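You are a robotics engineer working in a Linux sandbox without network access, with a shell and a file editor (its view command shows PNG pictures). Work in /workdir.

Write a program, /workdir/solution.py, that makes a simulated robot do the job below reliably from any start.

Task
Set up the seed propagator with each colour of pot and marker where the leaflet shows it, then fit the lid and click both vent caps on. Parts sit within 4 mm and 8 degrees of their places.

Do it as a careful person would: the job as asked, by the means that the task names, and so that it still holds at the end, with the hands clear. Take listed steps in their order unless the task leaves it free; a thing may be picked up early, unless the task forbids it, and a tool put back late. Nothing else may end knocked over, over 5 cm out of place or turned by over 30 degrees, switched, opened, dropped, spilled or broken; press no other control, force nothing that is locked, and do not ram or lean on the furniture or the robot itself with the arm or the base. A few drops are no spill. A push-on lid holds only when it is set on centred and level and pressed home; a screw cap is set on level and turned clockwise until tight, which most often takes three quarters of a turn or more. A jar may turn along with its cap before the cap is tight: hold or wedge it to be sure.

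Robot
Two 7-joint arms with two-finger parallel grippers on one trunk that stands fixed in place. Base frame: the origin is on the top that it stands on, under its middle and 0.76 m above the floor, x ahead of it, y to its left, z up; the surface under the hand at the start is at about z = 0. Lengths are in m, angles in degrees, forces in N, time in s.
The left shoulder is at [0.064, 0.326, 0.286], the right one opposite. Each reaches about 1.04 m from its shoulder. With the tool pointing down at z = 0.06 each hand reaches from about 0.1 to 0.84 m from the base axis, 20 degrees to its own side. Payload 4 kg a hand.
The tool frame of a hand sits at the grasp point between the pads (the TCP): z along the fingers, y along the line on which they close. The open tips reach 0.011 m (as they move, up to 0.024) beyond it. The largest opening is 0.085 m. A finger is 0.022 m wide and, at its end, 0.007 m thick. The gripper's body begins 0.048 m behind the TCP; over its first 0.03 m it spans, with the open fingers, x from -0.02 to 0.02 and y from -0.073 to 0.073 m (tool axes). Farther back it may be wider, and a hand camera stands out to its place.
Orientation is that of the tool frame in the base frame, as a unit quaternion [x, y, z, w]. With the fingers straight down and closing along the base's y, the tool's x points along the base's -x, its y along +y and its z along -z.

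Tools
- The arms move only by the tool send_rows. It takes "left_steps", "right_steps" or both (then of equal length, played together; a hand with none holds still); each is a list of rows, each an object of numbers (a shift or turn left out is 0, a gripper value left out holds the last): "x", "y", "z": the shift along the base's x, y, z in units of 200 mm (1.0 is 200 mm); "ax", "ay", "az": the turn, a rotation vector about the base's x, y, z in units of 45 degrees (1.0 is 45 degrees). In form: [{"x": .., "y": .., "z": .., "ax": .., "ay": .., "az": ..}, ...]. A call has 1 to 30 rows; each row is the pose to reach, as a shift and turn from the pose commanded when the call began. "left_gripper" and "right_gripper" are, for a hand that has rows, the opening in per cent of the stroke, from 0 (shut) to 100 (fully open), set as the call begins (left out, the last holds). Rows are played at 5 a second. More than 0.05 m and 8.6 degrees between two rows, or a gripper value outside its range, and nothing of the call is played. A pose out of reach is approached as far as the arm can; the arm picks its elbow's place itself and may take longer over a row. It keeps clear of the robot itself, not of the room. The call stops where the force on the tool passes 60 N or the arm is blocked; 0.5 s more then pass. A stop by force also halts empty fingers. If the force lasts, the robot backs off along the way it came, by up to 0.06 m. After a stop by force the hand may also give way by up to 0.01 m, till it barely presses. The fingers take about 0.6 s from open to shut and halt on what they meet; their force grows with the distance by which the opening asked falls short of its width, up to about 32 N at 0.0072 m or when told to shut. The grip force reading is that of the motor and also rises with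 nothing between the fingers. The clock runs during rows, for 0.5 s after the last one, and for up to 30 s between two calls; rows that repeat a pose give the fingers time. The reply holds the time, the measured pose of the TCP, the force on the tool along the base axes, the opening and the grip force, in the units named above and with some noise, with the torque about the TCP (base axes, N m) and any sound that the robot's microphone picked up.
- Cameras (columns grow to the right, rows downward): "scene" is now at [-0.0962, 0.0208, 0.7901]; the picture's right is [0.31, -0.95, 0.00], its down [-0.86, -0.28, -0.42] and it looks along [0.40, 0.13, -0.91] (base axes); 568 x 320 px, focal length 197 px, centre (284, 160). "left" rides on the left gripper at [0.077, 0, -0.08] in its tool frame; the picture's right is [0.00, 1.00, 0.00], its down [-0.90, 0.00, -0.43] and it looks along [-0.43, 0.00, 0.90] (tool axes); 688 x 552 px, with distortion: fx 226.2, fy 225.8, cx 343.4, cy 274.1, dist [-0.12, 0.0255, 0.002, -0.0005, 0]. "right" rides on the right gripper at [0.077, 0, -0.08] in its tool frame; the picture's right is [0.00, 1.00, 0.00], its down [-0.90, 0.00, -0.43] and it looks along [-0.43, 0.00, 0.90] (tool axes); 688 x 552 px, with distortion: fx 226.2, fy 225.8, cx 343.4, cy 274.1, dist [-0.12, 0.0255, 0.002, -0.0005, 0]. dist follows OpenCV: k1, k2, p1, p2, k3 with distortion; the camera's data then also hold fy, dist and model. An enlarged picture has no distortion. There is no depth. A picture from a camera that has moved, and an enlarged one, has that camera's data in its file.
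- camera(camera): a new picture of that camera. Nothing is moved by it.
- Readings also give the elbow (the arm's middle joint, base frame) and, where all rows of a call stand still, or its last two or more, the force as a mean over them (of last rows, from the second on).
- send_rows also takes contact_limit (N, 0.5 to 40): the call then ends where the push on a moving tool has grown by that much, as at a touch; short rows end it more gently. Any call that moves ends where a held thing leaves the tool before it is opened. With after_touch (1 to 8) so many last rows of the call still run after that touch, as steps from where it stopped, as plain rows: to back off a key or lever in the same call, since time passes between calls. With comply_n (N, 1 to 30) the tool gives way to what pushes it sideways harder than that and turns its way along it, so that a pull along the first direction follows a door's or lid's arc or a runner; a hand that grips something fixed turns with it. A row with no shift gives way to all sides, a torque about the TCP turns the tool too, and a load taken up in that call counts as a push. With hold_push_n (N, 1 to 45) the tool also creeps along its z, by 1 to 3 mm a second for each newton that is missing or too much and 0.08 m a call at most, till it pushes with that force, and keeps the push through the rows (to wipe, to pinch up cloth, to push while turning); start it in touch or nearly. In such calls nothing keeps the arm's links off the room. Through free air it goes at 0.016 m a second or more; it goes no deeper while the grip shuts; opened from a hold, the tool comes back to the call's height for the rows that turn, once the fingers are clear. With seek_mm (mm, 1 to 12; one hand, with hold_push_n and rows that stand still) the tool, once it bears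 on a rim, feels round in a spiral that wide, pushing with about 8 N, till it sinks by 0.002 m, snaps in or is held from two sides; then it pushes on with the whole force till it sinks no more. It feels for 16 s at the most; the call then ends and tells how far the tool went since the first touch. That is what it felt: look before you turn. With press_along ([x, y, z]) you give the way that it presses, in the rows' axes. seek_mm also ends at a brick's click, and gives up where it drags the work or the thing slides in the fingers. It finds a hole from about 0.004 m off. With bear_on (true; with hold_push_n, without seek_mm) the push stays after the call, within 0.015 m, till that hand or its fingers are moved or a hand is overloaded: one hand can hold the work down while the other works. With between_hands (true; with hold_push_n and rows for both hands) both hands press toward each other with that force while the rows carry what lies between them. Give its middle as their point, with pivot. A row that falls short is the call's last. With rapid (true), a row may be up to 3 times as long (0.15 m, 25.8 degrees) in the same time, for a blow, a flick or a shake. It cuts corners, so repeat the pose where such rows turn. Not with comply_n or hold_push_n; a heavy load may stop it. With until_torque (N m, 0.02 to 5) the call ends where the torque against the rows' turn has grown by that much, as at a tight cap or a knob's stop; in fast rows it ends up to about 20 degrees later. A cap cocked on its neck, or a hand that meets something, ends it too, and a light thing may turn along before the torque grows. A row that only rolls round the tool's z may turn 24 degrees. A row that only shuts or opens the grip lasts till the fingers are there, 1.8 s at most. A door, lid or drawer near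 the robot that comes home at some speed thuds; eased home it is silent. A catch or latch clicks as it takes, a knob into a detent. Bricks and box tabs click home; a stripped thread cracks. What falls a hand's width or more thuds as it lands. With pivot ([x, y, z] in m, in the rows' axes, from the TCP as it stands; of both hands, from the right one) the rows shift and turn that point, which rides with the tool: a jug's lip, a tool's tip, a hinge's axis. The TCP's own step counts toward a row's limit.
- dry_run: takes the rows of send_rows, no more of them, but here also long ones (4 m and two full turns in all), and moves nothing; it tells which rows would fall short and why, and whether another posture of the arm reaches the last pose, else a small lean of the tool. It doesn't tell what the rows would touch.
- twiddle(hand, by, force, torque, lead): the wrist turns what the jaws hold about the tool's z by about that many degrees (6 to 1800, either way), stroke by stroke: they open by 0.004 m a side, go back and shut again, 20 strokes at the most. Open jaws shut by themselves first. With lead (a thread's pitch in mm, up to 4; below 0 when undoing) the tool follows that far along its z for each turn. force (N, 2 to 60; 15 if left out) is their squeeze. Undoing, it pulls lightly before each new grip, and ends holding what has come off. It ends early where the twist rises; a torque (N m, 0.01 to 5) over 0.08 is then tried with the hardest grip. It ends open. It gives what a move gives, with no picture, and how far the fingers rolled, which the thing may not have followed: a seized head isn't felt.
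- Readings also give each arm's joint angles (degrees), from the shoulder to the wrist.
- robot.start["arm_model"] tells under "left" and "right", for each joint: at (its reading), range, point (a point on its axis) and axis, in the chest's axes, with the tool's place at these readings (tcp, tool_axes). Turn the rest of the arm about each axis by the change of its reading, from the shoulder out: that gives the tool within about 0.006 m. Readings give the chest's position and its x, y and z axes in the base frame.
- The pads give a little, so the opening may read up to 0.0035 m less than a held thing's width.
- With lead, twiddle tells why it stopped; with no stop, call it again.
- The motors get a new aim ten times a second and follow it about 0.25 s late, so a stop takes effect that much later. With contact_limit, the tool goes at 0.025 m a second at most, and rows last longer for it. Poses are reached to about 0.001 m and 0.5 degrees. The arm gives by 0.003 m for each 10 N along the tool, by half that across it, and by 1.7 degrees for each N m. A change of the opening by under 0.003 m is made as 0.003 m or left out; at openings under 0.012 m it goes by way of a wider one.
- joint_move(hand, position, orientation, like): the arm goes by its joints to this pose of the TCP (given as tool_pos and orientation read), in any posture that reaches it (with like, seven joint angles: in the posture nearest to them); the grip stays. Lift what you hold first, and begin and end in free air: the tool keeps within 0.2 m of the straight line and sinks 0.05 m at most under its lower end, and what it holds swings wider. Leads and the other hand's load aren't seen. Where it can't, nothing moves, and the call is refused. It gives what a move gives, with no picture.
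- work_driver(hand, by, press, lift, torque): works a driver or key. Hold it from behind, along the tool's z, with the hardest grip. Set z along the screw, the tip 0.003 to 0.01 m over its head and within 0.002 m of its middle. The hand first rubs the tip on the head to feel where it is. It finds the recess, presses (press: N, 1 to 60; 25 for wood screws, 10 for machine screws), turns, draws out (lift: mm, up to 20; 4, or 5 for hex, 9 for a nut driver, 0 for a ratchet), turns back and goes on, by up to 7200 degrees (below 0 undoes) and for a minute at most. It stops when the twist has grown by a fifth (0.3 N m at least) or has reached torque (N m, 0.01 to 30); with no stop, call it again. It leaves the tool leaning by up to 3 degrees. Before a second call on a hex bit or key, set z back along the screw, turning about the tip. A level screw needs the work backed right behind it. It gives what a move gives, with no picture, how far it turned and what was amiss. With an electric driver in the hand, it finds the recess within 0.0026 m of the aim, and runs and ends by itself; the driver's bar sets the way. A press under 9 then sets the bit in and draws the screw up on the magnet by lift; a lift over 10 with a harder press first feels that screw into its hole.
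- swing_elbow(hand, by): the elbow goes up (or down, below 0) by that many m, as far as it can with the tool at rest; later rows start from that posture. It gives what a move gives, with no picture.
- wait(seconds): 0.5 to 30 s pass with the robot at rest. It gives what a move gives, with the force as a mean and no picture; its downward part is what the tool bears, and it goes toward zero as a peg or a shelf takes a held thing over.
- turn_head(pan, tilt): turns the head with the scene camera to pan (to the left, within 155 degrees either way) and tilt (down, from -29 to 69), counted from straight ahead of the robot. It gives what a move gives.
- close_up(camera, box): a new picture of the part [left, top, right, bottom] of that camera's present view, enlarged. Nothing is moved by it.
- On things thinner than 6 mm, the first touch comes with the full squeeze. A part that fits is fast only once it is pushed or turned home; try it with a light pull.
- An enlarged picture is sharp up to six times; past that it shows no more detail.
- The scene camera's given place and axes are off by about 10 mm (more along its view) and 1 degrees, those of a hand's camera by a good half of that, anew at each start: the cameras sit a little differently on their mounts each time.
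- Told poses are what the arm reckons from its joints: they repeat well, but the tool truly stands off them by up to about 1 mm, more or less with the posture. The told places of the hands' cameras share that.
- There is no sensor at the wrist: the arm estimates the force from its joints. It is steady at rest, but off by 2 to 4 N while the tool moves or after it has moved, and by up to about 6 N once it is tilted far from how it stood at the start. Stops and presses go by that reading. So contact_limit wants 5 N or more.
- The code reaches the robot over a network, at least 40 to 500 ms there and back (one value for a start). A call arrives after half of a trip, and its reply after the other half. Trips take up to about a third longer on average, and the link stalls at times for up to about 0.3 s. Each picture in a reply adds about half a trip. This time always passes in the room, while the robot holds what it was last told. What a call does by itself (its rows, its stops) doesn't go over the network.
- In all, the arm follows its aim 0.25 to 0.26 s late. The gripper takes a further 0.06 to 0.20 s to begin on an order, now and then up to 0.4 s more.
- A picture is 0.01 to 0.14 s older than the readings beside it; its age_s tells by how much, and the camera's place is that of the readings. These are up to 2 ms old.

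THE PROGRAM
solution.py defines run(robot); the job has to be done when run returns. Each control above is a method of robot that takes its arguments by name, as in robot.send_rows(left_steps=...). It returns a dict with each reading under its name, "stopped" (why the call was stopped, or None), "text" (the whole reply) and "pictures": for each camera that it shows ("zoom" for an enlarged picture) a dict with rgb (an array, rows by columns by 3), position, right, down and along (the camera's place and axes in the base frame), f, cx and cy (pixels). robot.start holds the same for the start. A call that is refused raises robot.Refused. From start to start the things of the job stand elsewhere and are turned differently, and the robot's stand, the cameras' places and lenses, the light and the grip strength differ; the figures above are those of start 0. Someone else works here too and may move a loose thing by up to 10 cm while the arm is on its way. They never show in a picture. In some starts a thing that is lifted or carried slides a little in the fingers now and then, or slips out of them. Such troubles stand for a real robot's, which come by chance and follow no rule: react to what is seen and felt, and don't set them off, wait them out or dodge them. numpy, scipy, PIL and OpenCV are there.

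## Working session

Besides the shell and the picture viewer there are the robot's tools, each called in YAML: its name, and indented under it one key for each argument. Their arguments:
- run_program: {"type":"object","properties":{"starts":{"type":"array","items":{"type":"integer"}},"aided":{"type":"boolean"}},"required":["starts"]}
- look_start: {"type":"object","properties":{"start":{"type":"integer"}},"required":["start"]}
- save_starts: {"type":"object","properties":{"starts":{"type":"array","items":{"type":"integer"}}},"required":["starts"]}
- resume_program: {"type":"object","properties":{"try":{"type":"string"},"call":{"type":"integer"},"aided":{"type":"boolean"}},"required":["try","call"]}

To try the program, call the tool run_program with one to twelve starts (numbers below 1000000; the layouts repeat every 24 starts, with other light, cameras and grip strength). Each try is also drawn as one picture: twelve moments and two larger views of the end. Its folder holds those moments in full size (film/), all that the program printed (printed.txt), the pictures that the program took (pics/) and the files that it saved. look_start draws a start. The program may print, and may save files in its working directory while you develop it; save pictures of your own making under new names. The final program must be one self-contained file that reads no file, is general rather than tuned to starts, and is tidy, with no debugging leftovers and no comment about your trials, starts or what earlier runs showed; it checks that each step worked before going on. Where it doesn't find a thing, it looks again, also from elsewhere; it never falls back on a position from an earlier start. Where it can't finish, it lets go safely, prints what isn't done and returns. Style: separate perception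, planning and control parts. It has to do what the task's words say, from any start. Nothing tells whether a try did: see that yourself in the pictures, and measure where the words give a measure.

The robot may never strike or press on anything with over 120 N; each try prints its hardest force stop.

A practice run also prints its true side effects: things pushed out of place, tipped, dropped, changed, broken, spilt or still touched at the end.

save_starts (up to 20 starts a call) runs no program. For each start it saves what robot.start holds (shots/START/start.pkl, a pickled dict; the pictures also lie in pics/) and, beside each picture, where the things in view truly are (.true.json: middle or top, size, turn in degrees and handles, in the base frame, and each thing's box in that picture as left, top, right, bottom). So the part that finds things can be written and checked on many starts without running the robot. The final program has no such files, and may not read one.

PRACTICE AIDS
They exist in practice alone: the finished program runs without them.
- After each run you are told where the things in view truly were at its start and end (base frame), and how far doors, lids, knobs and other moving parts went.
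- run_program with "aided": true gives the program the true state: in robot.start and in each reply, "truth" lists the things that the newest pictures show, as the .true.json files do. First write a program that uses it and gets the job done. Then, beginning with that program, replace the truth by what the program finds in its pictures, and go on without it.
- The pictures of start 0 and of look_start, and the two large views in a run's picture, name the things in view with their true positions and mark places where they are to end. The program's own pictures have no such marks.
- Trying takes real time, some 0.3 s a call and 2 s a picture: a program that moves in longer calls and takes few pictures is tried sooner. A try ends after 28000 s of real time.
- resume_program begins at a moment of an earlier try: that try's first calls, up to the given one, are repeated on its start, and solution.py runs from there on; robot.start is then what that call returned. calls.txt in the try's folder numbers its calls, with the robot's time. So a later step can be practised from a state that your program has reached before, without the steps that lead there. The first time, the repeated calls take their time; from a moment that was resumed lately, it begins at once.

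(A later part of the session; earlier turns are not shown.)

```bash
cd /workdir; cat src/a_geometry.py src/b_shapes.py src/c_things.py
```

```text
"""Sets up a seed propagator as its leaflet shows: pots, markers, lid, vent caps.

Parts of this file: geometry, models of the things, perception, planning, control, the job.
Lengths are in metres. Poses are 4 x 4 matrices in the robot's base frame.
"""
import contextlib
import itertools
from collections import namedtuple
from functools import cached_property, lru_cache

import cv2
import numpy as np
from scipy.optimize import least_squares
from scipy.spatial.transform import Rotation

# ======================================================================================
# Geometry
# ======================================================================================

MM = 0.001
DEG = np.pi / 180
X, Y, Z = np.eye(3)


class Trouble(Exception):
    """A step could not be done, or did not have its effect."""


def unit(v):
    v = np.asarray(v, float)
    return v / np.maximum(np.linalg.norm(v, axis=-1, keepdims=True), 1e-12)


def dots(a, b):
    return np.einsum("...i,...i->...", a, b)


def angle_between(a, b):
    return np.arccos(np.clip(dots(unit(a), unit(b)), -1, 1))


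def compass(count):
    """So many level directions, evenly spread."""
    angles = np.linspace(0, 2 * np.pi, count, endpoint=False)
    return np.c_[np.cos(angles), np.sin(angles), 0 * angles]


def pose(rot=None, pos=(0, 0, 0)):
    out = np.eye(4)
    if rot is not None:
        out[:3, :3] = rot
    out[:3, 3] = pos
    return out


def shift(x=0.0, y=0.0, z=0.0):
    return pose(None, (x, y, z))


def turn(axis, angle):
    return pose(Rotation.from_rotvec(np.multiply(axis, angle)).as_matrix())


def spins(count, share=1.0):
    """So many turns about z, evenly spread over that share of a full turn."""
    return [turn(Z, 2 * np.pi * share * index / count) for index in range(count)]


def inverse(frame):
    return pose(frame[:3, :3].T, -frame[:3, :3].T @ frame[:3, 3])


def move(frame, points):
    """Points carried by a pose, or by each of a stack of poses."""
    if frame.ndim == 3:
        return points @ frame[:, :3, :3].transpose(0, 2, 1) + frame[:, None, :3, 3]
    return np.asarray(points) @ frame[:3, :3].T + frame[:3, 3]


def from_twist(twist):
    """The pose made of a shift (first three numbers) and a rotation vector (last three)."""
    return pose(Rotation.from_rotvec(twist[3:]).as_matrix(), twist[:3])


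def to_twist(frame):
    return np.r_[frame[:3, 3], Rotation.from_matrix(frame[:3, :3]).as_rotvec()]


def aligning(a, b):
    """The smallest turn that takes direction a to direction b."""
    axis = np.cross(unit(a), unit(b))
    if np.linalg.norm(axis) < 1e-9:
        axis = np.cross(a, X if abs(unit(a)[0]) < 0.9 else Y)
    return turn(unit(axis), angle_between(a, b))


def turned_about(frame, rotation, point):
    return shift(*point) @ rotation @ shift(*-np.asarray(point)) @ frame


def raised(frames, rise):
    return shift(z=rise) @ frames


def backed(frames, distance):
    return frames @ shift(z=-distance)


def tilt_of(frame):
    return angle_between(frame[..., :3, 2], Z)


def yaw_of(frame):
    return np.arctan2(frame[1, 0], frame[0, 0])


def levelled(frame, height):
    return shift(frame[0, 3], frame[1, 3], height) @ turn(Z, yaw_of(frame))


def stiffness(shifts, turns):
    """The information matrix of a pose that is known to so many metres and radians."""
    return np.diag(1 / np.r_[np.broadcast_to(shifts, 3), np.broadcast_to(turns, 3)] ** 2)


def restrained(frame, about, shifts, turns):
    """The same for a thing at this pose, with the shifts and turns counted along the axes of another pose."""
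    rot, pos = (inverse(about) @ frame)[:3, :3], (inverse(about) @ frame)[:3, 3]
    carry = np.block([[rot, np.cross(pos, rot.T).T], [0 * rot, rot]])
    return carry.T @ stiffness(shifts, turns) @ carry


class Block:
    """A box with faces along the axes of the thing that it belongs to."""

    def __init__(self, low, high):
        self.middle = np.add(low, high) / 2
        self.half = np.abs(np.subtract(high, low)) / 2

    def distance(self, points):
        out = np.abs(points - self.middle) - self.half
        beyond = np.maximum(out, 0)
        return np.sqrt(dots(beyond, beyond)) + np.minimum(np.maximum(np.maximum(out[..., 0], out[..., 1]), out[..., 2]), 0)

    def cuts(self, starts, spans, shrink):
        """Which of the segments pass through the box, made smaller by shrink."""
        half = np.maximum(self.half - shrink, 1e-4)
        spans = np.where(np.abs(spans) < 1e-12, 1e-12, spans)
        a, b = (self.middle - half - starts) / spans, (self.middle + half - starts) / spans
        return np.maximum(np.minimum(a, b).max(axis=-1), 0) < np.minimum(np.maximum(a, b).min(axis=-1), 1)

    def corners(self):
        return self.middle + self.half * np.array(list(itertools.product((-1, 1), repeat=3)))

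    def surface(self, spacing):
        lines = [np.linspace(-1, 1, int(np.ceil(2 * half / spacing)) + 1) for half in self.half]
        grid = np.array(list(itertools.product(*lines)))
        return self.middle + self.half * grid[np.abs(grid).max(axis=1) == 1]


class Tube:
    """A cylinder along z, hollow if it has a bore."""

    def __init__(self, radius, low, high, bore=0.0, at=(0.0, 0.0)):
        self.middle = np.array([at[0], at[1], (low + high) / 2])
        self.radius, self.bore, self.half = radius, bore, (high - low) / 2

    def distance(self, points):
        rel = points - self.middle
        side, end = np.hypot(rel[..., 0], rel[..., 1]) - self.radius, np.abs(rel[..., 2]) - self.half
        return np.hypot(np.maximum(side, 0), np.maximum(end, 0)) + np.minimum(np.maximum(side, end), 0)

    def cuts(self, starts, spans, shrink):
        """Which of the segments pass through the wall, made smaller by shrink."""
        rel, half = starts - self.middle, max(self.half - shrink, 1e-4)
        rise = np.where(np.abs(spans[:, 2]) < 1e-12, 1e-12, spans[:, 2])
        a, b = (-half - rel[:, 2]) / rise, (half - rel[:, 2]) / rise
        square = np.maximum(dots(spans[:, :2], spans[:, :2]), 1e-12)
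        nearest = -dots(rel[:, :2], spans[:, :2]) / square
        miss = dots(rel[:, :2], rel[:, :2]) - nearest ** 2 * square
        chord = np.sqrt(np.maximum((self.radius - shrink) ** 2 - miss, 0) / square)
        enter = np.maximum(np.maximum(np.minimum(a, b), nearest - chord), 0)
        leave = np.minimum(np.minimum(np.maximum(a, b), nearest + chord), 1)
        widest = miss + square * np.maximum((enter - nearest) ** 2, (leave - nearest) ** 2)
        return (enter < leave) & ((self.bore == 0) | (widest > (self.bore + shrink) ** 2))

    def corners(self):
        ring = self.radius * compass(20)
        return self.middle + np.r_[ring - self.half * Z, ring + self.half * Z]

    def surface(self, spacing):
        ring = self.radius * compass(max(8, int(2 * np.pi * self.radius / spacing)))
        heights = np.linspace(-self.half, self.half, int(np.ceil(2 * self.half / spacing)) + 1)
        return self.middle + np.concatenate([ring + height * Z for height in heights])


class Body:
    """Solids at a pose: something that hides things or is in the way."""

    def __init__(self, name, frame, solids):
        self.name, self.frame, self.solids = name, frame, solids
        corners = np.concatenate([solid.corners() for solid in solids])
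        self.bounds = Block(corners.min(axis=0), corners.max(axis=0))

    def distance(self, points, exact_within=0.05):
        local = move(inverse(self.frame), points)
        found = self.bounds.distance(local)
        near = found < exact_within
        if near.any():
            found[near] = np.min([solid.distance(local[near]) for solid in self.solids], axis=0)
        return found

    def cuts(self, starts, ends, shrink=0.0):
        back = inverse(self.frame)
        starts, ends = np.broadcast_arrays(move(back, starts), move(back, ends))
        found = self.bounds.cuts(starts, ends - starts, min(shrink, 0))
        if found.any():
            starts, ends = starts[found], ends[found]
            found[found] = np.any([solid.cuts(starts, ends - starts, shrink) for solid in self.solids], axis=0)
        return found


def distance_to_line(points, start, end):
    along = np.clip(dots(points - start, end - start) / dots(end - start, end - start), 0, 1)
    return np.linalg.norm(points - start - along[..., None] * (end - start), axis=-1)


def rod(name, start, end, radius):
    """A round body from one point to another, and its radius beyond both."""
    length = np.linalg.norm(np.subtract(end, start))
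    return Body(name, shift(*start) @ aligning(Z, np.subtract(end, start)), [Tube(radius, -radius, length + radius)])


# ======================================================================================
# Models of the things
# ======================================================================================

DARK = 0.3      # brightness of soil and print, as a share of the plastic's
STEP = 2 * MM   # spacing of the points along an edge
BOARD_TOP = 10 * MM


def edge(points, along, first, second, convex=True, bare=False):
    """Points on an edge between two faces, each (normal, way into the face, width, tone).

    A bare edge stands against another colour even where its own thing lies behind it.
    """
    count = len(points)
    fields = dict(point=points, along=np.broadcast_to(along, (count, 3)),
                  convex=np.full(count, convex), bare=np.full(count, bare))
    for index, key in enumerate(("normal", "inward", "width", "tone")):
        size = (count, 3) if index < 2 else (count,)
        fields[key] = np.stack([np.broadcast_to(face[index], size) for face in (first, second)], axis=1)
    return fields


def sweep(profile, stations, tones=None, bare=()):
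    """The edges made by a profile of (outward, up) points that runs with the solid on its left."""
    profile = np.asarray(profile, float)
    runs = np.diff(profile, axis=0)
    tones = tones or [1.0] * len(runs)
    edges = []
    for index in range(1, len(runs)):
        origins, outward = stations(profile[index, 0])
        faces = []
        for side, sign in ((index - 1, -1), (index, 1)):
            out, up = unit(runs[side])
            faces.append((up * outward - out * Z, sign * (out * outward + up * Z), np.hypot(*runs[side]), tones[side]))
        convex = runs[index - 1, 0] * runs[index, 1] > runs[index - 1, 1] * runs[index, 0]
        edges.append(edge(origins + profile[index, 1] * Z, np.cross(Z, outward), *faces, convex, index in bare))
    return edges


def circle(at=(0.0, 0.0), step=STEP):
    def stations(radius):
        outward = compass(max(12, int(2 * np.pi * radius / step)))
        return radius * outward + (at[0], at[1], 0), outward
    return stations


def rectangle(half_x, half_y, at=(0.0, 0.0), step=3 * STEP, corner=7 * MM):
    def stations(offset):
        origins, outward = [], []
        for way, far, wide in ((X, half_x, half_y), (-X, half_x, half_y), (Y, half_y, half_x), (-Y, half_y, half_x)):
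            spots = np.linspace(corner - wide, wide - corner, max(2, int(2 * wide / step)))
            origins.append((far + offset) * way + spots[:, None] * np.cross(Z, way) + (at[0], at[1], 0))
            outward.append(np.tile(way, (len(spots), 1)))
        return np.concatenate(origins), np.concatenate(outward)
    return stations


def plate(outline, half, step=STEP, corner=0.7 * MM):
    """The edges of a plate that is 2 * half thick along y, with an anticlockwise outline in x and z."""
    corners = np.array([(x, 0, z) for x, z in outline])
    runs = np.roll(corners, -1, axis=0) - corners
    lengths, ways = np.linalg.norm(runs, axis=1), unit(runs)
    normals = np.cross(Y, ways)
    edges = []
    for index, start in enumerate(corners):
        spots = np.linspace(corner, lengths[index] - corner, max(2, int(lengths[index] / step)))[:, None]
        for side in (Y, -Y):
            edges.append(edge(start + spots * ways[index] + half * side, ways[index],
                              (side, -normals[index], 0.01, 1.0), (normals[index], -side, 2 * half, 1.0)))
        spots = np.linspace(corner - half, half - corner, max(4, int(2 * half / step)))[:, None]
        edges.append(edge(start + spots * Y, Y, (normals[index - 1], -ways[index - 1], lengths[index - 1], 1.0),
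                          (normals[index], ways[index], lengths[index], 1.0), ways[index] @ normals[index - 1] < 0))
    return edges


class Shape:
    """What a kind of thing looks like, how much room it takes and how it can be held.

    solids are its coloured parts and hull is all of it. cones are round walls as (radius, z, radius, z),
    soil is a dark face as (radius, z). rests are the ways it may be turned when it is found, stands those in which
    it can be set down on a level top, and turns those about its z that leave it looking the same.
    floor is the middle of the range of heights at which it may rest.
    """

    def __init__(self, edges, solids, rests, hull=None, cones=(), soil=None, turns=1, holds=(), stands=(np.eye(4),),
                 floor=BOARD_TOP / 2):
        self.edges = {key: np.concatenate([part[key] for part in edges]) for key in edges[0]}
        self.solids, self.hull, self.cones, self.soil, self.holds = solids, hull or solids, cones, soil, holds
        self.turns, self.round, self.floor = spins(turns), turns > 2, floor
        self.corners = np.concatenate([solid.corners() for solid in self.hull])
        self.middle = (self.corners.min(axis=0) + self.corners.max(axis=0)) / 2
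        self.reach = np.linalg.norm(self.corners - self.middle, axis=1).max()
        self.surface = np.concatenate([solid.surface(self.reach / 4) for solid in self.hull])
        self.rests, self.stands = ([self.resting(rotation) for rotation in rotations] for rotations in (rests, stands))

    def resting(self, rotation):
        """The pose so turned, with the middle above the origin and the lowest point at z = 0."""
        middle = move(rotation, self.middle)
        return shift(-middle[0], -middle[1], -move(rotation, self.corners)[:, 2].min()) @ rotation


DOWN = pose(np.diag([-1.0, 1.0, -1.0]))
WIDEST = 85 * MM
PAD_HALF = 11 * MM


def tip_reach(opening):
    """How far the finger tips reach beyond the tool's point; the fingers swing on 57 mm links."""
    return min(np.sqrt(57.2 ** 2 - (opening / MM / 2 - 4.9) ** 2) - 32, 24.5) * MM


def pads(opening):
    half, tip = opening / 2, tip_reach(opening)
    return [Block((-PAD_HALF, side * half, tip - 0.044), (PAD_HALF, side * (half + 0.0075), tip)) for side in (-1, 1)]


def knuckles(opening):
    half, tip = opening / 2, tip_reach(opening)
    links = [Block((-0.0195, side * max(half - 0.005, 0), tip - 0.07), (0.0195, side * (half + 0.031), tip - 0.044))
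             for side in (-1, 1)]
    wide = max(half + 0.031, 0.063)
    return links + [Block((-0.02, -0.04, -0.08), (0.02, 0.04, -0.048)), Block((-0.02, -wide, -0.11), (0.02, wide, -0.06))]


HOUSING = [Block((-0.056, -0.038, -0.145), (0.04, 0.038, -0.078)), Block((-0.045, -0.045, -0.18), (0.09, 0.045, -0.14))]
CAMERA_CASE = Block((0.04, -0.023, -0.118), (0.1, 0.023, -0.072))
MAST = Body("mast", np.eye(4), [Tube(0.047, 0, 0.09), Block((-0.11, -0.03, 0.06), (0.06, 0.03, 0.105)),
                                Block((-0.2, -0.03, 0.1), (0.025, 0.03, 0.7))])


class Hold:
    """A way to hold a thing: the tool's pose in the thing's frame, and the width between the pads.

    The fingers lean by so much from the thing's z, and cross it at that height, inset from their tips.
    """

    def __init__(self, width, height, lean, inset=10 * MM, facing=np.eye(4)):
        self.width, self.lean = width, lean
        self.frame = shift(z=height) @ facing @ turn(Y, -lean) @ DOWN @ shift(z=inset - tip_reach(width))

    @classmethod
    def above(cls, width, lowest, lean, inset=10 * MM, facing=np.eye(4)):
        """The hold in which the pads' lowest corner is at the given height."""
        return cls(width, lowest + inset * abs(np.cos(lean)) + PAD_HALF * abs(np.sin(lean)), lean, inset, facing)


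def leans(most, step=15):
    return np.arange(-most, most + 1, step) * DEG


def tipped(angle, count):
    return [spin @ turn(Y, angle * DEG) for spin in spins(count)]


def pot_shape():
    foot, wall, collar, bore, neck, top, soil = np.array([22.8, 26.2, 28, 24.4, 42, 54, 48]) * MM
    profile = [(0, 0), (foot, 0), (wall, neck), (collar, neck), (collar, top), (bore, top), (bore, soil)]
    solids = [Tube(foot + (wall - foot) * third / 3, neck * third / 3, neck * (third + 1) / 3) for third in range(3)]
    return Shape(sweep(profile, circle(), bare=(5,)), solids + [Tube(collar, neck, top, bore)],
                 rests=[np.eye(4)] + tipped(17, 8) + tipped(83, 16), stands=[np.eye(4)] + tipped(83, 8), soil=(bore, soil), turns=24,
                 cones=[(foot, 0, wall, neck), (collar, neck, collar, top)],
                 holds=[Hold(2 * collar, (neck + top) / 2, lean, inset=17 * MM) for lean in leans(90)])


def cap_shape():
    radius, wall, top = 19 * MM, 14.6 * MM, 16.2 * MM
    profile = [(0, 0), (radius, 0), (radius, wall)] + [(ring * MM, top) for ring in (14.1, 12.1, 10.4, 5.5, 3.9, 0)]
    return Shape(sweep(profile, circle(step=1.5 * MM), [1, 1, 1, 1, DARK, 1, DARK, 1]), [Tube(radius, 0, wall)],
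                 rests=[np.eye(4)] + tipped(25, 8), hull=[Tube(radius, 0, top)], cones=[(radius, 0, radius, wall)],
                 turns=24, holds=[Hold.above(2 * radius, 3 * MM, lean) for lean in leans(45)])


def marker_shape():
    stem, label, neck, top, half = np.array([6, 19, 56.7, 80, 1.5]) * MM
    outline = [(-stem, 0), (stem, 0), (stem, neck), (label, neck), (label, top), (-label, top), (-label, neck), (-stem, neck)]
    solids = [Block((-stem, -half, 0), (stem, half, neck + MM)), Block((-label, -half, neck), (label, half, top))]
    return Shape(plate(outline, half), solids, rests=spins(12, 0.5) + [spin @ turn(X, 90 * DEG) for spin in spins(24)],
                 turns=2, holds=[Hold.above(2 * half, neck, lean) for lean in leans(45)])


def fence(half_x, half_y, width, low, high):
    """Four walls round a rectangle."""
    return [wall for side in (-1, 1) for wall in (
        Block((side * half_x, -half_y, low), (side * (half_x - width), half_y, high)),
        Block((-half_x, side * half_y, low), (half_x, side * (half_y - width), high)))]


LID_TOP = 101.4 * MM
NECKS = [(0.0, 75 * MM), (0.0, -75 * MM)]


def lid_shape():
    half_x, half_y, rail, under, over = np.array([95, 118, 3.5, 97.6, 101.1]) * MM
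    outer, inner, neck, chamfer = np.array([14.9, 10.4, 112, 1.5]) * MM
    grip_x, grip_y, grip_top = np.array([7.8, 25.6, 126]) * MM
    edges = sweep([(-rail, under), (0, under), (0, over), (-rail, over), (-rail, over - MM)], rectangle(half_x, half_y))
    edges += sweep([(-grip_x, LID_TOP), (0, LID_TOP), (0, grip_top), (-grip_x, grip_top)],
                   rectangle(grip_x, grip_y, step=STEP, corner=2.5 * MM))
    raised = [Block((-grip_x, -grip_y, LID_TOP), (grip_x, grip_y, grip_top))]
    for at in NECKS:
        edges += sweep([(inner, LID_TOP), (outer, LID_TOP), (outer, neck - chamfer), (outer - chamfer, neck),
                        (inner, neck), (inner, LID_TOP), (outer, LID_TOP)], circle(at))
        raised += [Tube(outer, LID_TOP, neck - chamfer, inner, at), Tube(outer - chamfer, LID_TOP, neck, inner, at)]
    return Shape(edges, raised + fence(half_x, half_y, rail, under, over), rests=spins(36, 0.5), turns=2,
                 hull=raised + [Block((-half_x, -half_y, 0), (half_x, half_y, LID_TOP))],
                 holds=[Hold.above(2 * grip_x, LID_TOP + 4 * MM, lean, facing=turn(Z, 90 * DEG)) for lean in leans(45)])


FLOOR = 16.4 * MM
RINGS = [(side * 44 * MM, row * MM) for row in (74, -34) for side in (-1, 1)]
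SLOTS = [(side * 44 * MM, row * MM) for row in (25, -83) for side in (-1, 1)]


def base_shape():
    """x runs to the base's right and y to its back; each slot lies in front of its ring."""
    half_x, half_y, rim, rim_top, rim_chamfer = np.array([101.5, 124.5, 5.3, 26.9, 2.9]) * MM
    outer, inner, ring_top, chamfer = np.array([29.25, 24.4, 34, 2]) * MM
    slot_x, slot_y, slot_top = np.array([10.5, 6, 31.8]) * MM
    edges = sweep([(-rim, 0), (0, 0), (0, rim_top), (rim_chamfer - rim, rim_top), (-rim, rim_top - rim_chamfer),
                   (-rim, FLOOR), (-2 * rim, FLOOR)], rectangle(half_x, half_y))
    solids = [Block((-half_x, -half_y, 0), (half_x, half_y, FLOOR))] + fence(half_x, half_y, rim - MM, 0, rim_top)
    for at in RINGS:
        edges += sweep([(outer + rim, FLOOR), (outer, FLOOR), (outer, ring_top), (inner + chamfer, ring_top),
                        (inner, ring_top - chamfer), (inner, FLOOR), (inner - rim, FLOOR)], circle(at, 2 * STEP))
        solids += [Tube(outer, FLOOR, ring_top - chamfer, inner, at), Tube(outer, FLOOR, ring_top, inner + chamfer, at)]
    for x, y in SLOTS:
        edges += sweep([(rim, FLOOR), (0, FLOOR), (0, slot_top), (-chamfer, slot_top)],
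                       rectangle(slot_x, slot_y, (x, y), STEP, MM))
        solids.append(Block((x - slot_x, y - slot_y, FLOOR), (x + slot_x, y + slot_y, slot_top)))
    return Shape(edges, solids, rests=spins(48))


def board_shape():
    half_x, half_y = 0.13, 0.15
    return Shape(sweep([(-0.01, 0), (0, 0), (0, BOARD_TOP), (-0.01, BOARD_TOP)], rectangle(half_x, half_y)),
                 [Block((-half_x, -half_y, 0), (half_x, half_y, BOARD_TOP))], rests=spins(24, 0.5), turns=2, floor=0)


def leaflet_shape():
    """x runs to the reader's right and z up the page. Only its lowest part stands out against the bench."""
    half, height, low, thick = 0.21, 0.297, 0.1, MM
    edges = plate([(-half, 0), (half, 0), (half, low), (-half, low)], thick, step=3 * STEP)
    return Shape([part for part in edges if part["point"][:, 2].min() < low - MM], [Block((-half, -thick, 0), (half, thick, low))],
                 rests=[turn(Z, yaw * DEG) @ turn(X, -27 * DEG) for yaw in range(-110, -69, 4)],
                 hull=[Block((-half, -thick, 0), (half, thick, height))], floor=MM)


POT, CAP, MARKER, LID = pot_shape(), cap_shape(), marker_shape(), lid_shape()
BASE, BOARD, LEAFLET = base_shape(), board_shape(), leaflet_shape()
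HOLDER = Block((-0.011, -0.0065, 0), (0.011, 0.0065, 0.014))
COLOURS = ("red", "white", "blue", "yellow")
BENCH_DEPTH, BENCH_LENGTH = 0.665, 1.29


class Thing:
    """One thing. Its frame is None until it is found; it rides along with its carrier, a hand or another thing."""

    def __init__(self, name, shape, colour):
        self.name, self.shape, self.colour = name, shape, colour
        self.carrier = self.local = None
        self.lost = True

    @property
    def frame(self):
        return self.local if self.carrier is None else self.carrier.frame @ self.local

    @frame.setter
    def frame(self, frame):
        self.local = frame if self.carrier is None else inverse(self.carrier.frame) @ frame

    def ride_on(self, carrier):
        frame, self.carrier = self.frame, carrier
        self.frame = frame

    @property
    def middle(self):
        return move(self.frame, self.shape.middle)

    @property
    def corners(self):
        return move(self.frame, self.shape.corners)

    def body(self, frame=None):
        return Body(self.name, self.frame if frame is None else frame, self.shape.hull)


class Seat:
    """A place for a part: its pose on its host (or on the bench), and how far above that the two first meet."""

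    def __init__(self, host, local, entry=0.0):
        self.host, self.local, self.entry = host, local, entry

    @property
    def frame(self):
        return self.local if self.host is None else self.host.frame @ self.local


class Bench:
    """What is known of the bench, the things on it and the room round it."""

    def __init__(self):
        self.base, self.lid = Thing("base", BASE, "green"), Thing("lid", LID, "green")
        self.leaflet = Thing("leaflet", LEAFLET, "white")
        self.boards = [Thing(f"board {number}", BOARD, "board") for number in (1, 2)]
        self.pots = {colour: Thing(f"{colour} pot", POT, colour) for colour in COLOURS}
        self.markers = {colour: Thing(f"{colour} marker", MARKER, colour) for colour in COLOURS}
        self.caps = [Thing(f"vent cap {number}", CAP, "orange") for number in (1, 2)]
        self.parts = [*self.pots.values(), *self.markers.values(), self.lid, *self.caps]
        self.things = [self.base, self.lid, self.leaflet, *self.pots.values(), *self.markers.values(), *self.caps, *self.boards]
        self.holders = []
        self.ends = (-0.6, 0.5)     # to the right and left; the nearest that they can be, until they are seen
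        self.unsafe_below = 0.14    # what has not been seen may be as high as the lid

    def bodies(self, without=()):
        return [thing.body() for thing in self.things if thing.frame is not None and thing not in without] + self.holders

    def seats(self, pots, markers):
        """Each part's seat, in the order of the work, given the colours that go into the rings and slots."""
        seats = {self.pots[colour]: Seat(self.base, shift(*at, FLOOR), 18 * MM) for colour, at in zip(pots, RINGS)}
        seats.update({self.markers[colour]: Seat(self.base, shift(*at, FLOOR), 15.5 * MM) for colour, at in zip(markers, SLOTS)})
        seats[self.lid] = Seat(self.base, shift(z=FLOOR), 10.5 * MM)
        seats.update({cap: Seat(self.lid, shift(*at, LID_TOP), 10.5 * MM) for cap, at in zip(self.caps, NECKS)})
        return seats

    def room(self):
        """The top, the walls at its ends and back, and the space taken by what hangs on them."""
        right, left = self.ends
        spaces = {"top": ((-1, -2, -1), (2, 2, 0)), "back wall": ((BENCH_DEPTH, -2, 0), (2, 2, 2)),
                  "left wall": ((-1, left, 0), (2, 2, 2)), "right wall": ((-1, -2, 0), (2, right, 2)),
                  "drawers": ((0.52, -2, 0.31), (2, 2, 2)), "shelf": ((0.46, -2, 0.83), (2, 2, 2)),
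                  "blackboard": ((-1, left - 0.035, 0.42), (2, 2, 2)), "rack": ((-1, -2, 0.2), (-0.01, -0.39, 2)),
                  "cabinet": ((0.24, -2, 0.52), (2, right + 0.175, 2))}
        if self.leaflet.frame is None:
            spaces["back of the bench"] = ((0.45, -2, 0), (2, 2, 0.22))
        return [MAST] + [Body(name, np.eye(4), [Block(*corners)]) for name, corners in spaces.items()]
```

```bash
cd /workdir; cat src/d_vision.py src/e_search.py
```

```text
# ======================================================================================
# Perception: pictures, and fitting models to them
# ======================================================================================

WOOD = np.array([0.7, 0.553, 0.371])


def ramp(values, zero, one):
    return np.clip((values - zero) / (one - zero), 0, 1)


def band(values, *limits):
    return ramp(values, limits[0], limits[1]) * ramp(values, limits[3], limits[2])


def likeness(colour, hue, sat, value):
    """How much each pixel looks like the named colour, from 0 to 1. Values are shares of the bench's."""
    lit = ramp(value, 0.06, 0.14)
    if colour == "red":
        return band(hue, -30, -20, 13, 19) * ramp(sat, 0.25, 0.4) * lit
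    if colour == "orange":
        return band(hue, 15, 19, 28, 32) * ramp(sat + 0.25 * np.clip(value - 0.8, 0, 0.6), 0.62, 0.74) * lit
    if colour == "yellow":
        return band(hue, 32, 37, 58, 68) * ramp(sat + 0.02 * np.clip(hue - 40, -5, 8), 0.58, 0.72) * lit
    if colour == "green":
        return band(hue, 75, 105, 170, 185) * ramp(sat, 0.13, 0.24) * lit
    if colour == "blue":
        return band(hue, 195, 205, 235, 255) * ramp(sat, 0.18, 0.32) * lit
    if colour == "white":
        return ramp(sat * np.where((hue > 15) & (hue < 70), 1, 1.8), 0.43, 0.27) * ramp(value, 0.43, 0.56)
    if colour == "soil":
        return ramp(sat, 0.36, 0.26) * ramp(value, 0.64, 0.5)
    if colour == "board":
        return band(hue, 19, 24, 29.7, 31.7) * band(sat, 0.2, 0.3, 0.6, 0.68) * lit
    return band(hue, 19, 24, 38, 43) * ramp(sat, 0.25, 0.35) * lit


class Picture:
    """A picture without distortion, with the pose of its camera and what stood in its view."""

    def __init__(self, data, mount=np.eye(4), screens=(), gains=1.0):
        self.screens = list(screens)
        self.told = pose(Rotation.from_matrix(np.array([data["right"], data["down"], data["along"]]).T).as_matrix(),
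                         data["position"])
        self.frame = self.told @ mount
        self.focal, self.centre = data["f"], np.array([data["cx"], data["cy"]])
        rgb = np.ascontiguousarray(data["rgb"][:, :, :3])
        self.inside = np.ones(rgb.shape[:2], bool)
        if data.get("dist") is not None:
            rgb = self._straighten(rgb, data)
        self.size = np.array(rgb.shape[1::-1])
        self.rgb = cv2.GaussianBlur(np.float32(rgb / 255 * gains), (0, 0), 0.7)
        self._likeness = {}

    def _straighten(self, rgb, data):
        lens = np.array([[self.focal, 0, data["cx"]], [0, data.get("fy", self.focal), data["cy"]], [0, 0, 1]])
        border = np.array([56, 40])
        self.centre = self.centre + border
        ideal = np.array([[self.focal, 0, self.centre[0]], [0, self.focal, self.centre[1]], [0, 0, 1]])
        size = tuple(int(n) for n in rgb.shape[1::-1] + 2 * border)
        cols, rows = cv2.initUndistortRectifyMap(lens, np.asarray(data["dist"], float), None, ideal, size, cv2.CV_32FC1)
        self.inside = (cols > 1) & (cols < rgb.shape[1] - 2) & (rows > 1) & (rows < rgb.shape[0] - 2)
        return cv2.remap(rgb, cols, rows, cv2.INTER_CUBIC, borderMode=cv2.BORDER_REPLICATE)

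    @property
    def eye(self):
        return self.frame[:3, 3]

    @cached_property
    def _tones(self):
        hue, sat, value = cv2.split(cv2.cvtColor(self.rgb, cv2.COLOR_RGB2HSV))
        hue = (hue + 60) % 360 - 60
        return hue, sat, value / WOOD[0]

    def white_balance(self):
        """Gains for the camera's colours that make the bench's wood look as it does in white light."""
        spots = np.array([(x, y, 0) for x in np.arange(0.1, 0.64, 0.004) for y in np.arange(-0.55, 0.48, 0.004)])
        rgb = self.sample(self.rgb, self.project(spots[self.shows(spots)][None, :30000]))
        hue, sat, value = cv2.split(cv2.cvtColor(rgb, cv2.COLOR_RGB2HSV))
        wood = (hue > 22) & (hue < 46) & (sat > 0.28) & (sat < 0.66)
        return WOOD / np.median(rgb[wood & (value >= np.median(value[wood]))], axis=0) if wood.sum() > 100 else 1.0

    def colour(self, name, gap=0):
        """The likeness to a colour, with lettering and other gaps of up to twice so many pixels filled."""
        if (name, gap) not in self._likeness:
            self._likeness[name, gap] = (likeness(name, *self._tones).astype(np.float32) if gap == 0 else
                                         cv2.morphologyEx(self.colour(name), cv2.MORPH_CLOSE, np.ones((2 * gap + 1,) * 2)))
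        return self._likeness[name, gap]

    def project(self, points):
        local = move(inverse(self.frame), points)
        return self.focal * local[..., :2] / np.maximum(local[..., 2:], 1e-4) + self.centre

    def onto(self, pixels, height):
        """Where the rays through these pixels meet a level plane."""
        flat = (np.asarray(pixels, float) - self.centre) / self.focal
        rays = np.concatenate([flat, np.ones_like(flat[..., :1])], axis=-1) @ self.frame[:3, :3].T
        return self.eye + rays * ((height - self.eye[2]) / np.minimum(rays[..., 2:], -0.02))

    def shows(self, points, screens=(), border=3):
        """Which of these points are in the picture and not hidden."""
        pixels = self.project(points)
        seen = np.all((pixels > border) & (pixels < self.size - 1 - border), axis=-1)
        seen[seen] = self.inside[pixels[seen, 1].astype(int), pixels[seen, 0].astype(int)]
        for body in self.screens + list(screens):
            if seen.any():
                seen[seen] = ~body.cuts(points[seen], self.eye, shrink=-0.8 * MM)
        return seen

    def sample(self, image, pixels):
        pixels = np.asarray(pixels, np.float32)
        return cv2.remap(image, pixels[..., 0], pixels[..., 1], cv2.INTER_LINEAR, borderMode=cv2.BORDER_REPLICATE)


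def cone_outline(cone, eye):
    """Points, directions and inward ways of the two lines along which a round wall turns out of sight."""
    low_radius, low, high_radius, high = cone
    flare = (high_radius - low_radius) / (high - low)
    cosine = (low_radius + flare * (eye[2] - low)) / max(np.hypot(eye[0], eye[1]), 1e-6)
    if abs(cosine) >= 0.95:
        return
    heights = np.linspace(low + MM, high - MM, max(2, int((high - low) / STEP)))[:, None]
    for sign in (-1, 1):
        angle = np.arctan2(eye[1], eye[0]) + sign * np.arccos(cosine)
        outward = np.array([np.cos(angle), np.sin(angle), 0])
        points = (low_radius + flare * (heights - low)) * outward + heights * Z
        yield points, np.tile(unit(Z + flare * outward), (len(points), 1)), np.tile(-outward, (len(points), 1))


def contour(shape, frame, picture, screens):
    """The edge points that the picture should show.

    Returns the points, their directions, the way to their coloured or brighter side, and whether each is an
    outline (the thing against something else) rather than a crease (one of its faces against a darker one).
    """
    edges, eye = shape.edges, move(inverse(frame), picture.eye)
    distance = np.linalg.norm(eye - edges["point"], axis=1)
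    facing = dots(edges["normal"], unit(eye - edges["point"])[:, None])
    bright = edges["tone"] * (0.55 + 0.45 * np.clip(1.2 * edges["normal"] @ frame[2, :3], -0.5, 1))
    breadth = edges["width"] * facing * picture.focal / distance[:, None]
    crease = (breadth.min(axis=1) > 2) & (bright.min(axis=1) < 0.8 * bright.max(axis=1))
    outline = edges["convex"] & (facing.min(axis=1) < 0) & (facing.max(axis=1) > 0)
    side = np.where(crease, bright.argmax(axis=1), facing.argmax(axis=1))
    keep = crease | outline
    parts = [(edges["point"][keep], edges["along"][keep], edges["inward"][keep, side[keep]],
              outline[keep], edges["bare"][keep])]
    for cone in shape.cones:
        for points, along, inward in cone_outline(cone, eye):
            parts.append((points, along, inward, np.ones(len(points), bool), np.zeros(len(points), bool)))
    points, along, inward, outline, bare = (np.concatenate(column) for column in zip(*parts))
    own = Body("own", np.eye(4), shape.solids)
    keep = ~own.cuts(points, eye, shrink=0.3 * MM)
    keep &= ~outline | bare | ~own.cuts(points, points + 0.2 * unit(points - eye), shrink=0.3 * MM)
    keep[keep] = picture.shows(move(frame, points[keep]), screens)
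    return points[keep], along[keep], inward[keep], outline[keep]


def match(outlined, colour, frame, picture, reach):
    """Looks across each edge point for the picture's edge, as far as reach.

    Returns for each point how its pixel moves with a twist of the thing and with a swelling of its outline,
    how far off the edge was found (pixels), how sharp it is and how well its sides' colours suit (both 0 to 1),
    and the size of a pixel at the thing.
    """
    points, along, inward, outline = outlined
    pixels = picture.project(move(frame, points))
    ahead = unit(picture.project(move(frame, points + 1e-4 * along)) - pixels)
    across = np.c_[ahead[:, 1], -ahead[:, 0]]
    across *= np.where(dots(across, picture.project(move(frame, points + 1e-4 * inward)) - pixels) > 0, -1, 1)[:, None]
    to_camera = inverse(picture.frame) @ frame
    local = move(to_camera, points)
    pixel = np.median(np.abs(local[:, 2])) / picture.focal
    span = np.clip(reach / pixel, 2.0, 45.0)
    steps = np.arange(-int(span) - 4, int(span) + 5)
    lines = pixels[:, None] + steps[:, None] * across[:, None]
    rgb = np.mean([picture.sample(picture.rgb, lines + side * ahead[:, None]) for side in (-1, 0, 1)], axis=0)
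    own = picture.sample(picture.colour(colour, int(min(1.6 * MM / pixel + 0.3, 20))), lines)
    change = (rgb[:, 3:-1] - rgb[:, 1:-3]) / (rgb[:, 2:-2].mean(axis=2, keepdims=True) + 0.1)
    slope = np.where(outline[:, None], np.linalg.norm(change, axis=2) / 1.7, np.maximum(-change.mean(axis=2), 0))
    before = np.maximum(own[:, :-4], own[:, 1:-3])
    tint = np.where(outline[:, None], np.clip(1.5 * (before - own[:, 4:]), 0, 1), before)[:, 1:-1]
    peak = (slope[:, 1:-1] >= slope[:, :-2]) & (slope[:, 1:-1] > slope[:, 2:])
    sharp = np.tanh(slope / 0.08)[:, 1:-1] * peak
    steps = steps[3:-3]
    best = np.argmax(sharp * (0.1 + tint) * (0.3 + slope[:, 1:-1]) * np.exp(-(steps / span) ** 2), axis=1)
    rows = np.arange(len(best))
    left, top, right = (slope[rows, best + index] for index in range(3))
    offset = steps[best] + np.clip(0.5 * (left - right) / np.minimum(left - 2 * top + right, -1e-6), -0.5, 0.5)
    pull = np.c_[across, -dots(across, local[:, :2]) / local[:, 2]] * picture.focal / local[:, 2:] @ to_camera[:3, :3]
    return np.c_[pull, np.cross(points, pull), outline], offset, sharp[rows, best], tint[rows, best], np.full(len(rows), pixel)


class Fit:
    """A thing's pose as found in pictures.

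    Of the count of edge points that should show, quality is the share seen where they belong, and tint
    is the share seen there in the thing's colour.
    """

    def __init__(self, frame, quality=0.0, tint=0.0, count=0, information=None):
        self.frame, self.quality, self.tint, self.count = frame, quality, tint, count
        self.information = np.zeros((6, 6)) if information is None else information
        self.good = quality > 0.68 and tint > 0.3 and count > 25


LOOSE = stiffness(0.03, 0.6)


def fit(shape, colour, frame, pictures, screens=(), prior=LOOSE, reach=6 * MM, expected=None):
    """Moves a model from the given pose until its edges lie on those of the pictures.

    prior tells how firmly the pose is held to the expected one (by default the given one). Blur may swell
    or shrink all outlines alike; that is a seventh unknown.
    """
    expected = frame if expected is None else expected
    prior = np.pad(prior, (0, 1)) + np.diag([0] * 6 + [1 / 0.4 ** 2])
    reaches = [reach * 0.6 ** index for index in range(8) if reach * 0.6 ** index > 0.9 * MM] + [0.8 * MM] * 2
    for index, reach in enumerate(reaches):
        if index % 2 == 0:
            outlines = [(picture, contour(shape, frame, picture, screens)) for picture in pictures]
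        found = [match(outlined, colour, frame, picture, reach) for picture, outlined in outlines if len(outlined[0]) > 5]
        if not found:
            return Fit(frame)
        pull, offset, sharp, tint, pixel = (np.concatenate(column) for column in zip(*found))
        trust = sharp * (0.3 + 0.7 * tint) * np.concatenate([np.full(len(part[1]), min(1.0, 60 / len(part[1]))) for part in found])
        spread = np.maximum(0.4 * reach / pixel, 0.7)
        drift, change = np.r_[to_twist(inverse(expected) @ frame), 0], np.zeros(7)
        for _ in range(4):
            weight = trust / (1 + ((offset - pull @ change) / spread) ** 2) ** 2 / spread ** 2
            information = pull.T @ (weight[:, None] * pull)
            change = np.linalg.solve(information + prior, pull.T @ (weight * offset) - prior @ drift)
        frame = frame @ from_twist(change[:6])
    seen = (sharp * (0.6 + 0.4 * tint) > 0.3) & (np.abs(offset - pull @ change) < np.maximum(0.45 * MM / pixel, 1.0))
    return Fit(frame, seen.mean(), (seen * tint).mean(), len(seen), information[:6, :6])


class Plan:
    """A picture laid flat on a level plane above the bench, in square cells."""

    def __init__(self, picture, height, cell):
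        self.picture, self.height, self.cell = picture, height, cell
        self.corner = np.array([-0.2, -0.95])
        xs, ys = np.meshgrid(np.arange(self.corner[0], 0.8, cell), np.arange(self.corner[1], 0.85, cell))
        self.points = np.dstack([xs, ys, np.full_like(xs, height)])
        self.pixels = picture.project(self.points)

    def colour(self, name):
        return self.picture.sample(self.picture.colour(name), self.pixels)

    def seen(self, screens, explained=()):
        """1 where the plane is in view and the line of sight goes on to the top past all explained things, else 0."""
        stride, eye = max(int(round(6 * MM / self.cell)), 1), self.picture.eye
        coarse = self.points[stride // 2::stride, stride // 2::stride]
        points = coarse.reshape(-1, 3)
        ground = eye + (points - eye) * eye[2] / (eye[2] - self.height)
        seen = self.picture.shows(points, screens) & (ground[:, 0] < BENCH_DEPTH)
        for body in explained:
            seen[seen] = ~body.cuts(ground[seen], eye, shrink=-3 * MM)
        seen = seen.reshape(coarse.shape[:2]).astype(np.float32)
        return cv2.resize(seen, self.points.shape[1::-1], interpolation=cv2.INTER_NEAREST)

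    def cells(self, points):
        """Where the lines of sight through these points meet the plane, in cells."""
        eye = self.picture.eye
        scale = (eye[2] - self.height) / np.maximum(eye[2] - points[:, 2:], 0.05)
        return (eye[:2] + (points[:, :2] - eye[:2]) * scale - self.corner) / self.cell

    def stencil(self, shape, frame):
        """Masks of a thing's colour, of what lies round it and of its soil, and the cell of their first corner."""
        outlines = [self.cells(move(frame, solid.corners())) for solid in shape.solids]
        rim = int(np.clip(shape.reach / 6, 6 * MM, 14 * MM) / self.cell) + 1
        first = np.floor(np.concatenate(outlines).min(axis=0)).astype(int) - rim
        size = np.ceil(np.concatenate(outlines).max(axis=0)).astype(int) + rim + 1 - first
        inside, soil = np.zeros((2, size[1], size[0]), np.uint8)
        layers = [(inside, outline) for outline in outlines]
        if shape.soil is not None and move(inverse(frame), self.picture.eye)[2] > 2 * shape.soil[1]:
            layers.append((soil, self.cells(move(frame, shape.soil[0] * compass(16) + (shape.soil[1] + 4 * MM) * Z))))
        for mask, outline in layers:
            cv2.fillConvexPoly(mask, cv2.convexHull(np.round(16 * (outline - first)).astype(np.int32)), 1, shift=4)
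        around = cv2.dilate(inside, cv2.getStructuringElement(cv2.MORPH_ELLIPSE, (2 * rim + 1,) * 2))
        inside &= 1 - soil
        around &= 1 - cv2.dilate(inside, np.ones((3, 3), np.uint8))
        return np.array([inside, around, soil], np.float32), first


def stencil_scores(stencil, first, layers, slack):
    """How well a stencil suits the layers (colour, soil, seen) at each shift of up to slack cells."""
    size = np.array(stencil.shape[:0:-1]) + 2 * slack
    colour, soil, seen = (cv2.getRectSubPix(layer, size.tolist(), (first - slack + (size - 1) / 2).tolist()) for layer in layers)

    def mean(layer, mask):
        area = cv2.matchTemplate(seen, mask, cv2.TM_CCORR) + 0.01
        return cv2.matchTemplate(layer, mask, cv2.TM_CCORR) / area, area / (mask.sum() + 1)

    (inside, inside_seen), (around, around_seen) = mean(colour, stencil[0]), mean(colour, stencil[1])
    scores = (inside - around) * ramp(inside_seen, 0.25, 0.6) * ramp(around_seen, 0.2, 0.5)
    if stencil[2].any():
        scores *= 1 - (1 - mean(soil, stencil[2])[0]) * min(stencil[2].sum() / stencil[0].sum(), 0.6)
    return scores


def search(shape, colour, picture, screens, explained, most=4):
    """Places on the bench where the picture may show a shape, best first, each with its likeliest poses."""
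    region = np.array([(-0.04, -0.8), (0.62, 0.72)])
    height = np.median(np.concatenate([move(shape.rests[0], solid.corners())[:, 2] for solid in shape.solids]))
    plan = Plan(picture, min(height, 0.11) + shape.floor, np.clip(shape.reach / 45, 2 * MM, 6 * MM))
    if picture.eye[2] < plan.height + 0.05:
        return []
    seen = plan.seen(screens, explained)
    layers = (plan.colour(colour) * seen, plan.colour("soil") * seen, seen)
    counts = np.ceil(np.ptp(region, axis=0) / np.clip(1.3 * shape.reach, 0.08, 0.2)).astype(int)
    tile = np.ptp(region, axis=0) / counts
    slack, near = (tile / 2 / plan.cell + 1).astype(int), int((tile.max() + shape.reach) / 2 / plan.cell)
    found = []
    for spot in region[0] + tile * (np.array(list(np.ndindex(*counts))) + 0.5):
        col, row = ((spot - plan.corner) / plan.cell).astype(int)
        if np.linalg.norm(spot - picture.eye[:2]) > 0.5 or layers[0][max(row - near, 0):row + near, max(col - near, 0):col + near].sum() * plan.cell ** 2 < (shape.reach / 6) ** 2:
            continue
        for rest in shape.rests:
            frame = shift(*spot, shape.floor) @ rest
            scores = stencil_scores(*plan.stencil(shape, frame), layers, slack)
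            row, col = np.unravel_index(np.argmax(scores), scores.shape)
            found.append((scores[row, col], shift(*((col, row) - slack) * plan.cell) @ frame))
    found = [frame for score, frame in sorted(found, key=lambda entry: -entry[0]) if score > 0.13]
    places = []
    while found and len(places) < most:
        here = np.linalg.norm(move(np.array(found), shape.middle[None])[:, 0] - move(found[0], shape.middle), axis=1) < 0.7 * shape.reach
        places.append(list(itertools.compress(found, here))[:4])
        found = list(itertools.compress(found, ~here))
    return places


def bench_end(picture, screens):
    """How far to the left the picture shows the wood of the bench's top to go on."""
    plan = Plan(picture, 0.0, 5 * MM)
    seen = plan.seen(screens) * (plan.points[..., 0] > 0)
    wooden = (plan.colour("wood") * seen).sum(axis=1) > np.maximum(0.2 * seen.sum(axis=1), 8)
    ys = plan.points[:, 0, 1]
    outward = np.flatnonzero((ys > 0.5) & (ys < 0.72))
    return ys[outward[np.argmin(np.r_[wooden[outward][:-1], False])]] - 0.01


INKS = {"red": (0.6, 0.2, 0.2), "white": (0.33, 0.33, 0.33), "blue": (0.2, 0.3, 0.5), "yellow": (0.48, 0.38, 0.14)}
PANELS = np.array([(x, 0, z) for x in (-0.105, 0.09) for z in (0.14, 0.24)])
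POT_PANEL = (-104, [(-5.2, 65.5), (20.8, 60.5), (-16.8, 42.5), (9.3, 38)], 5.3)
MARKER_PANEL = (-9, [(-11.2, 68), (15.2, 62.8), (-22.5, 46.8), (4, 40.8)], 2)


def read_panel(picture, page, panel):
    """The colours that one of the leaflet's drawings gives the base's four places, or None if it is unclear.

    A panel is, in mm: its left border on the page, where the four parts are drawn as counted from the middle
    and the foot of the green tray, and how far beside each such spot the arrow leaves the part free.
    """
    left, spots, beside = panel
    xs, zs = np.meshgrid(np.arange(left - 3, left + 100, 0.5), np.arange(130, 250, 0.5))
    rgb = picture.sample(picture.rgb, picture.project(move(page, np.dstack([xs, 0 * xs, zs]) * MM)))
    inks = rgb / np.percentile(rgb, 80, axis=(0, 1))
    inks /= inks.sum(axis=2, keepdims=True) + 1e-6
    green = cv2.morphologyEx(np.uint8(inks[..., 1] - inks[..., ::2].max(axis=2) > 0.025), cv2.MORPH_CLOSE, np.ones((5, 5)))
    count, labels, stats, _ = cv2.connectedComponentsWithStats(green)
    if count < 2:
        return None
    tray = labels == 1 + np.argmax(stats[1:, cv2.CC_STAT_AREA])
    if abs(np.ptp(xs[tray]) - 88) > 7:
        return None
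    xs, zs, colours = xs - (xs[tray].min() + xs[tray].max()) / 2, zs - zs[tray].min(), []
    for x, z in spots:
        ink = np.median(inks[(np.abs(np.abs(xs - x) - beside) < 1.5) & (np.abs(zs - z) < 1.5)], axis=0)
        colours.append(min(INKS, key=lambda name: np.linalg.norm(ink - INKS[name])))
    return colours if len(set(colours)) == len(spots) else None
```

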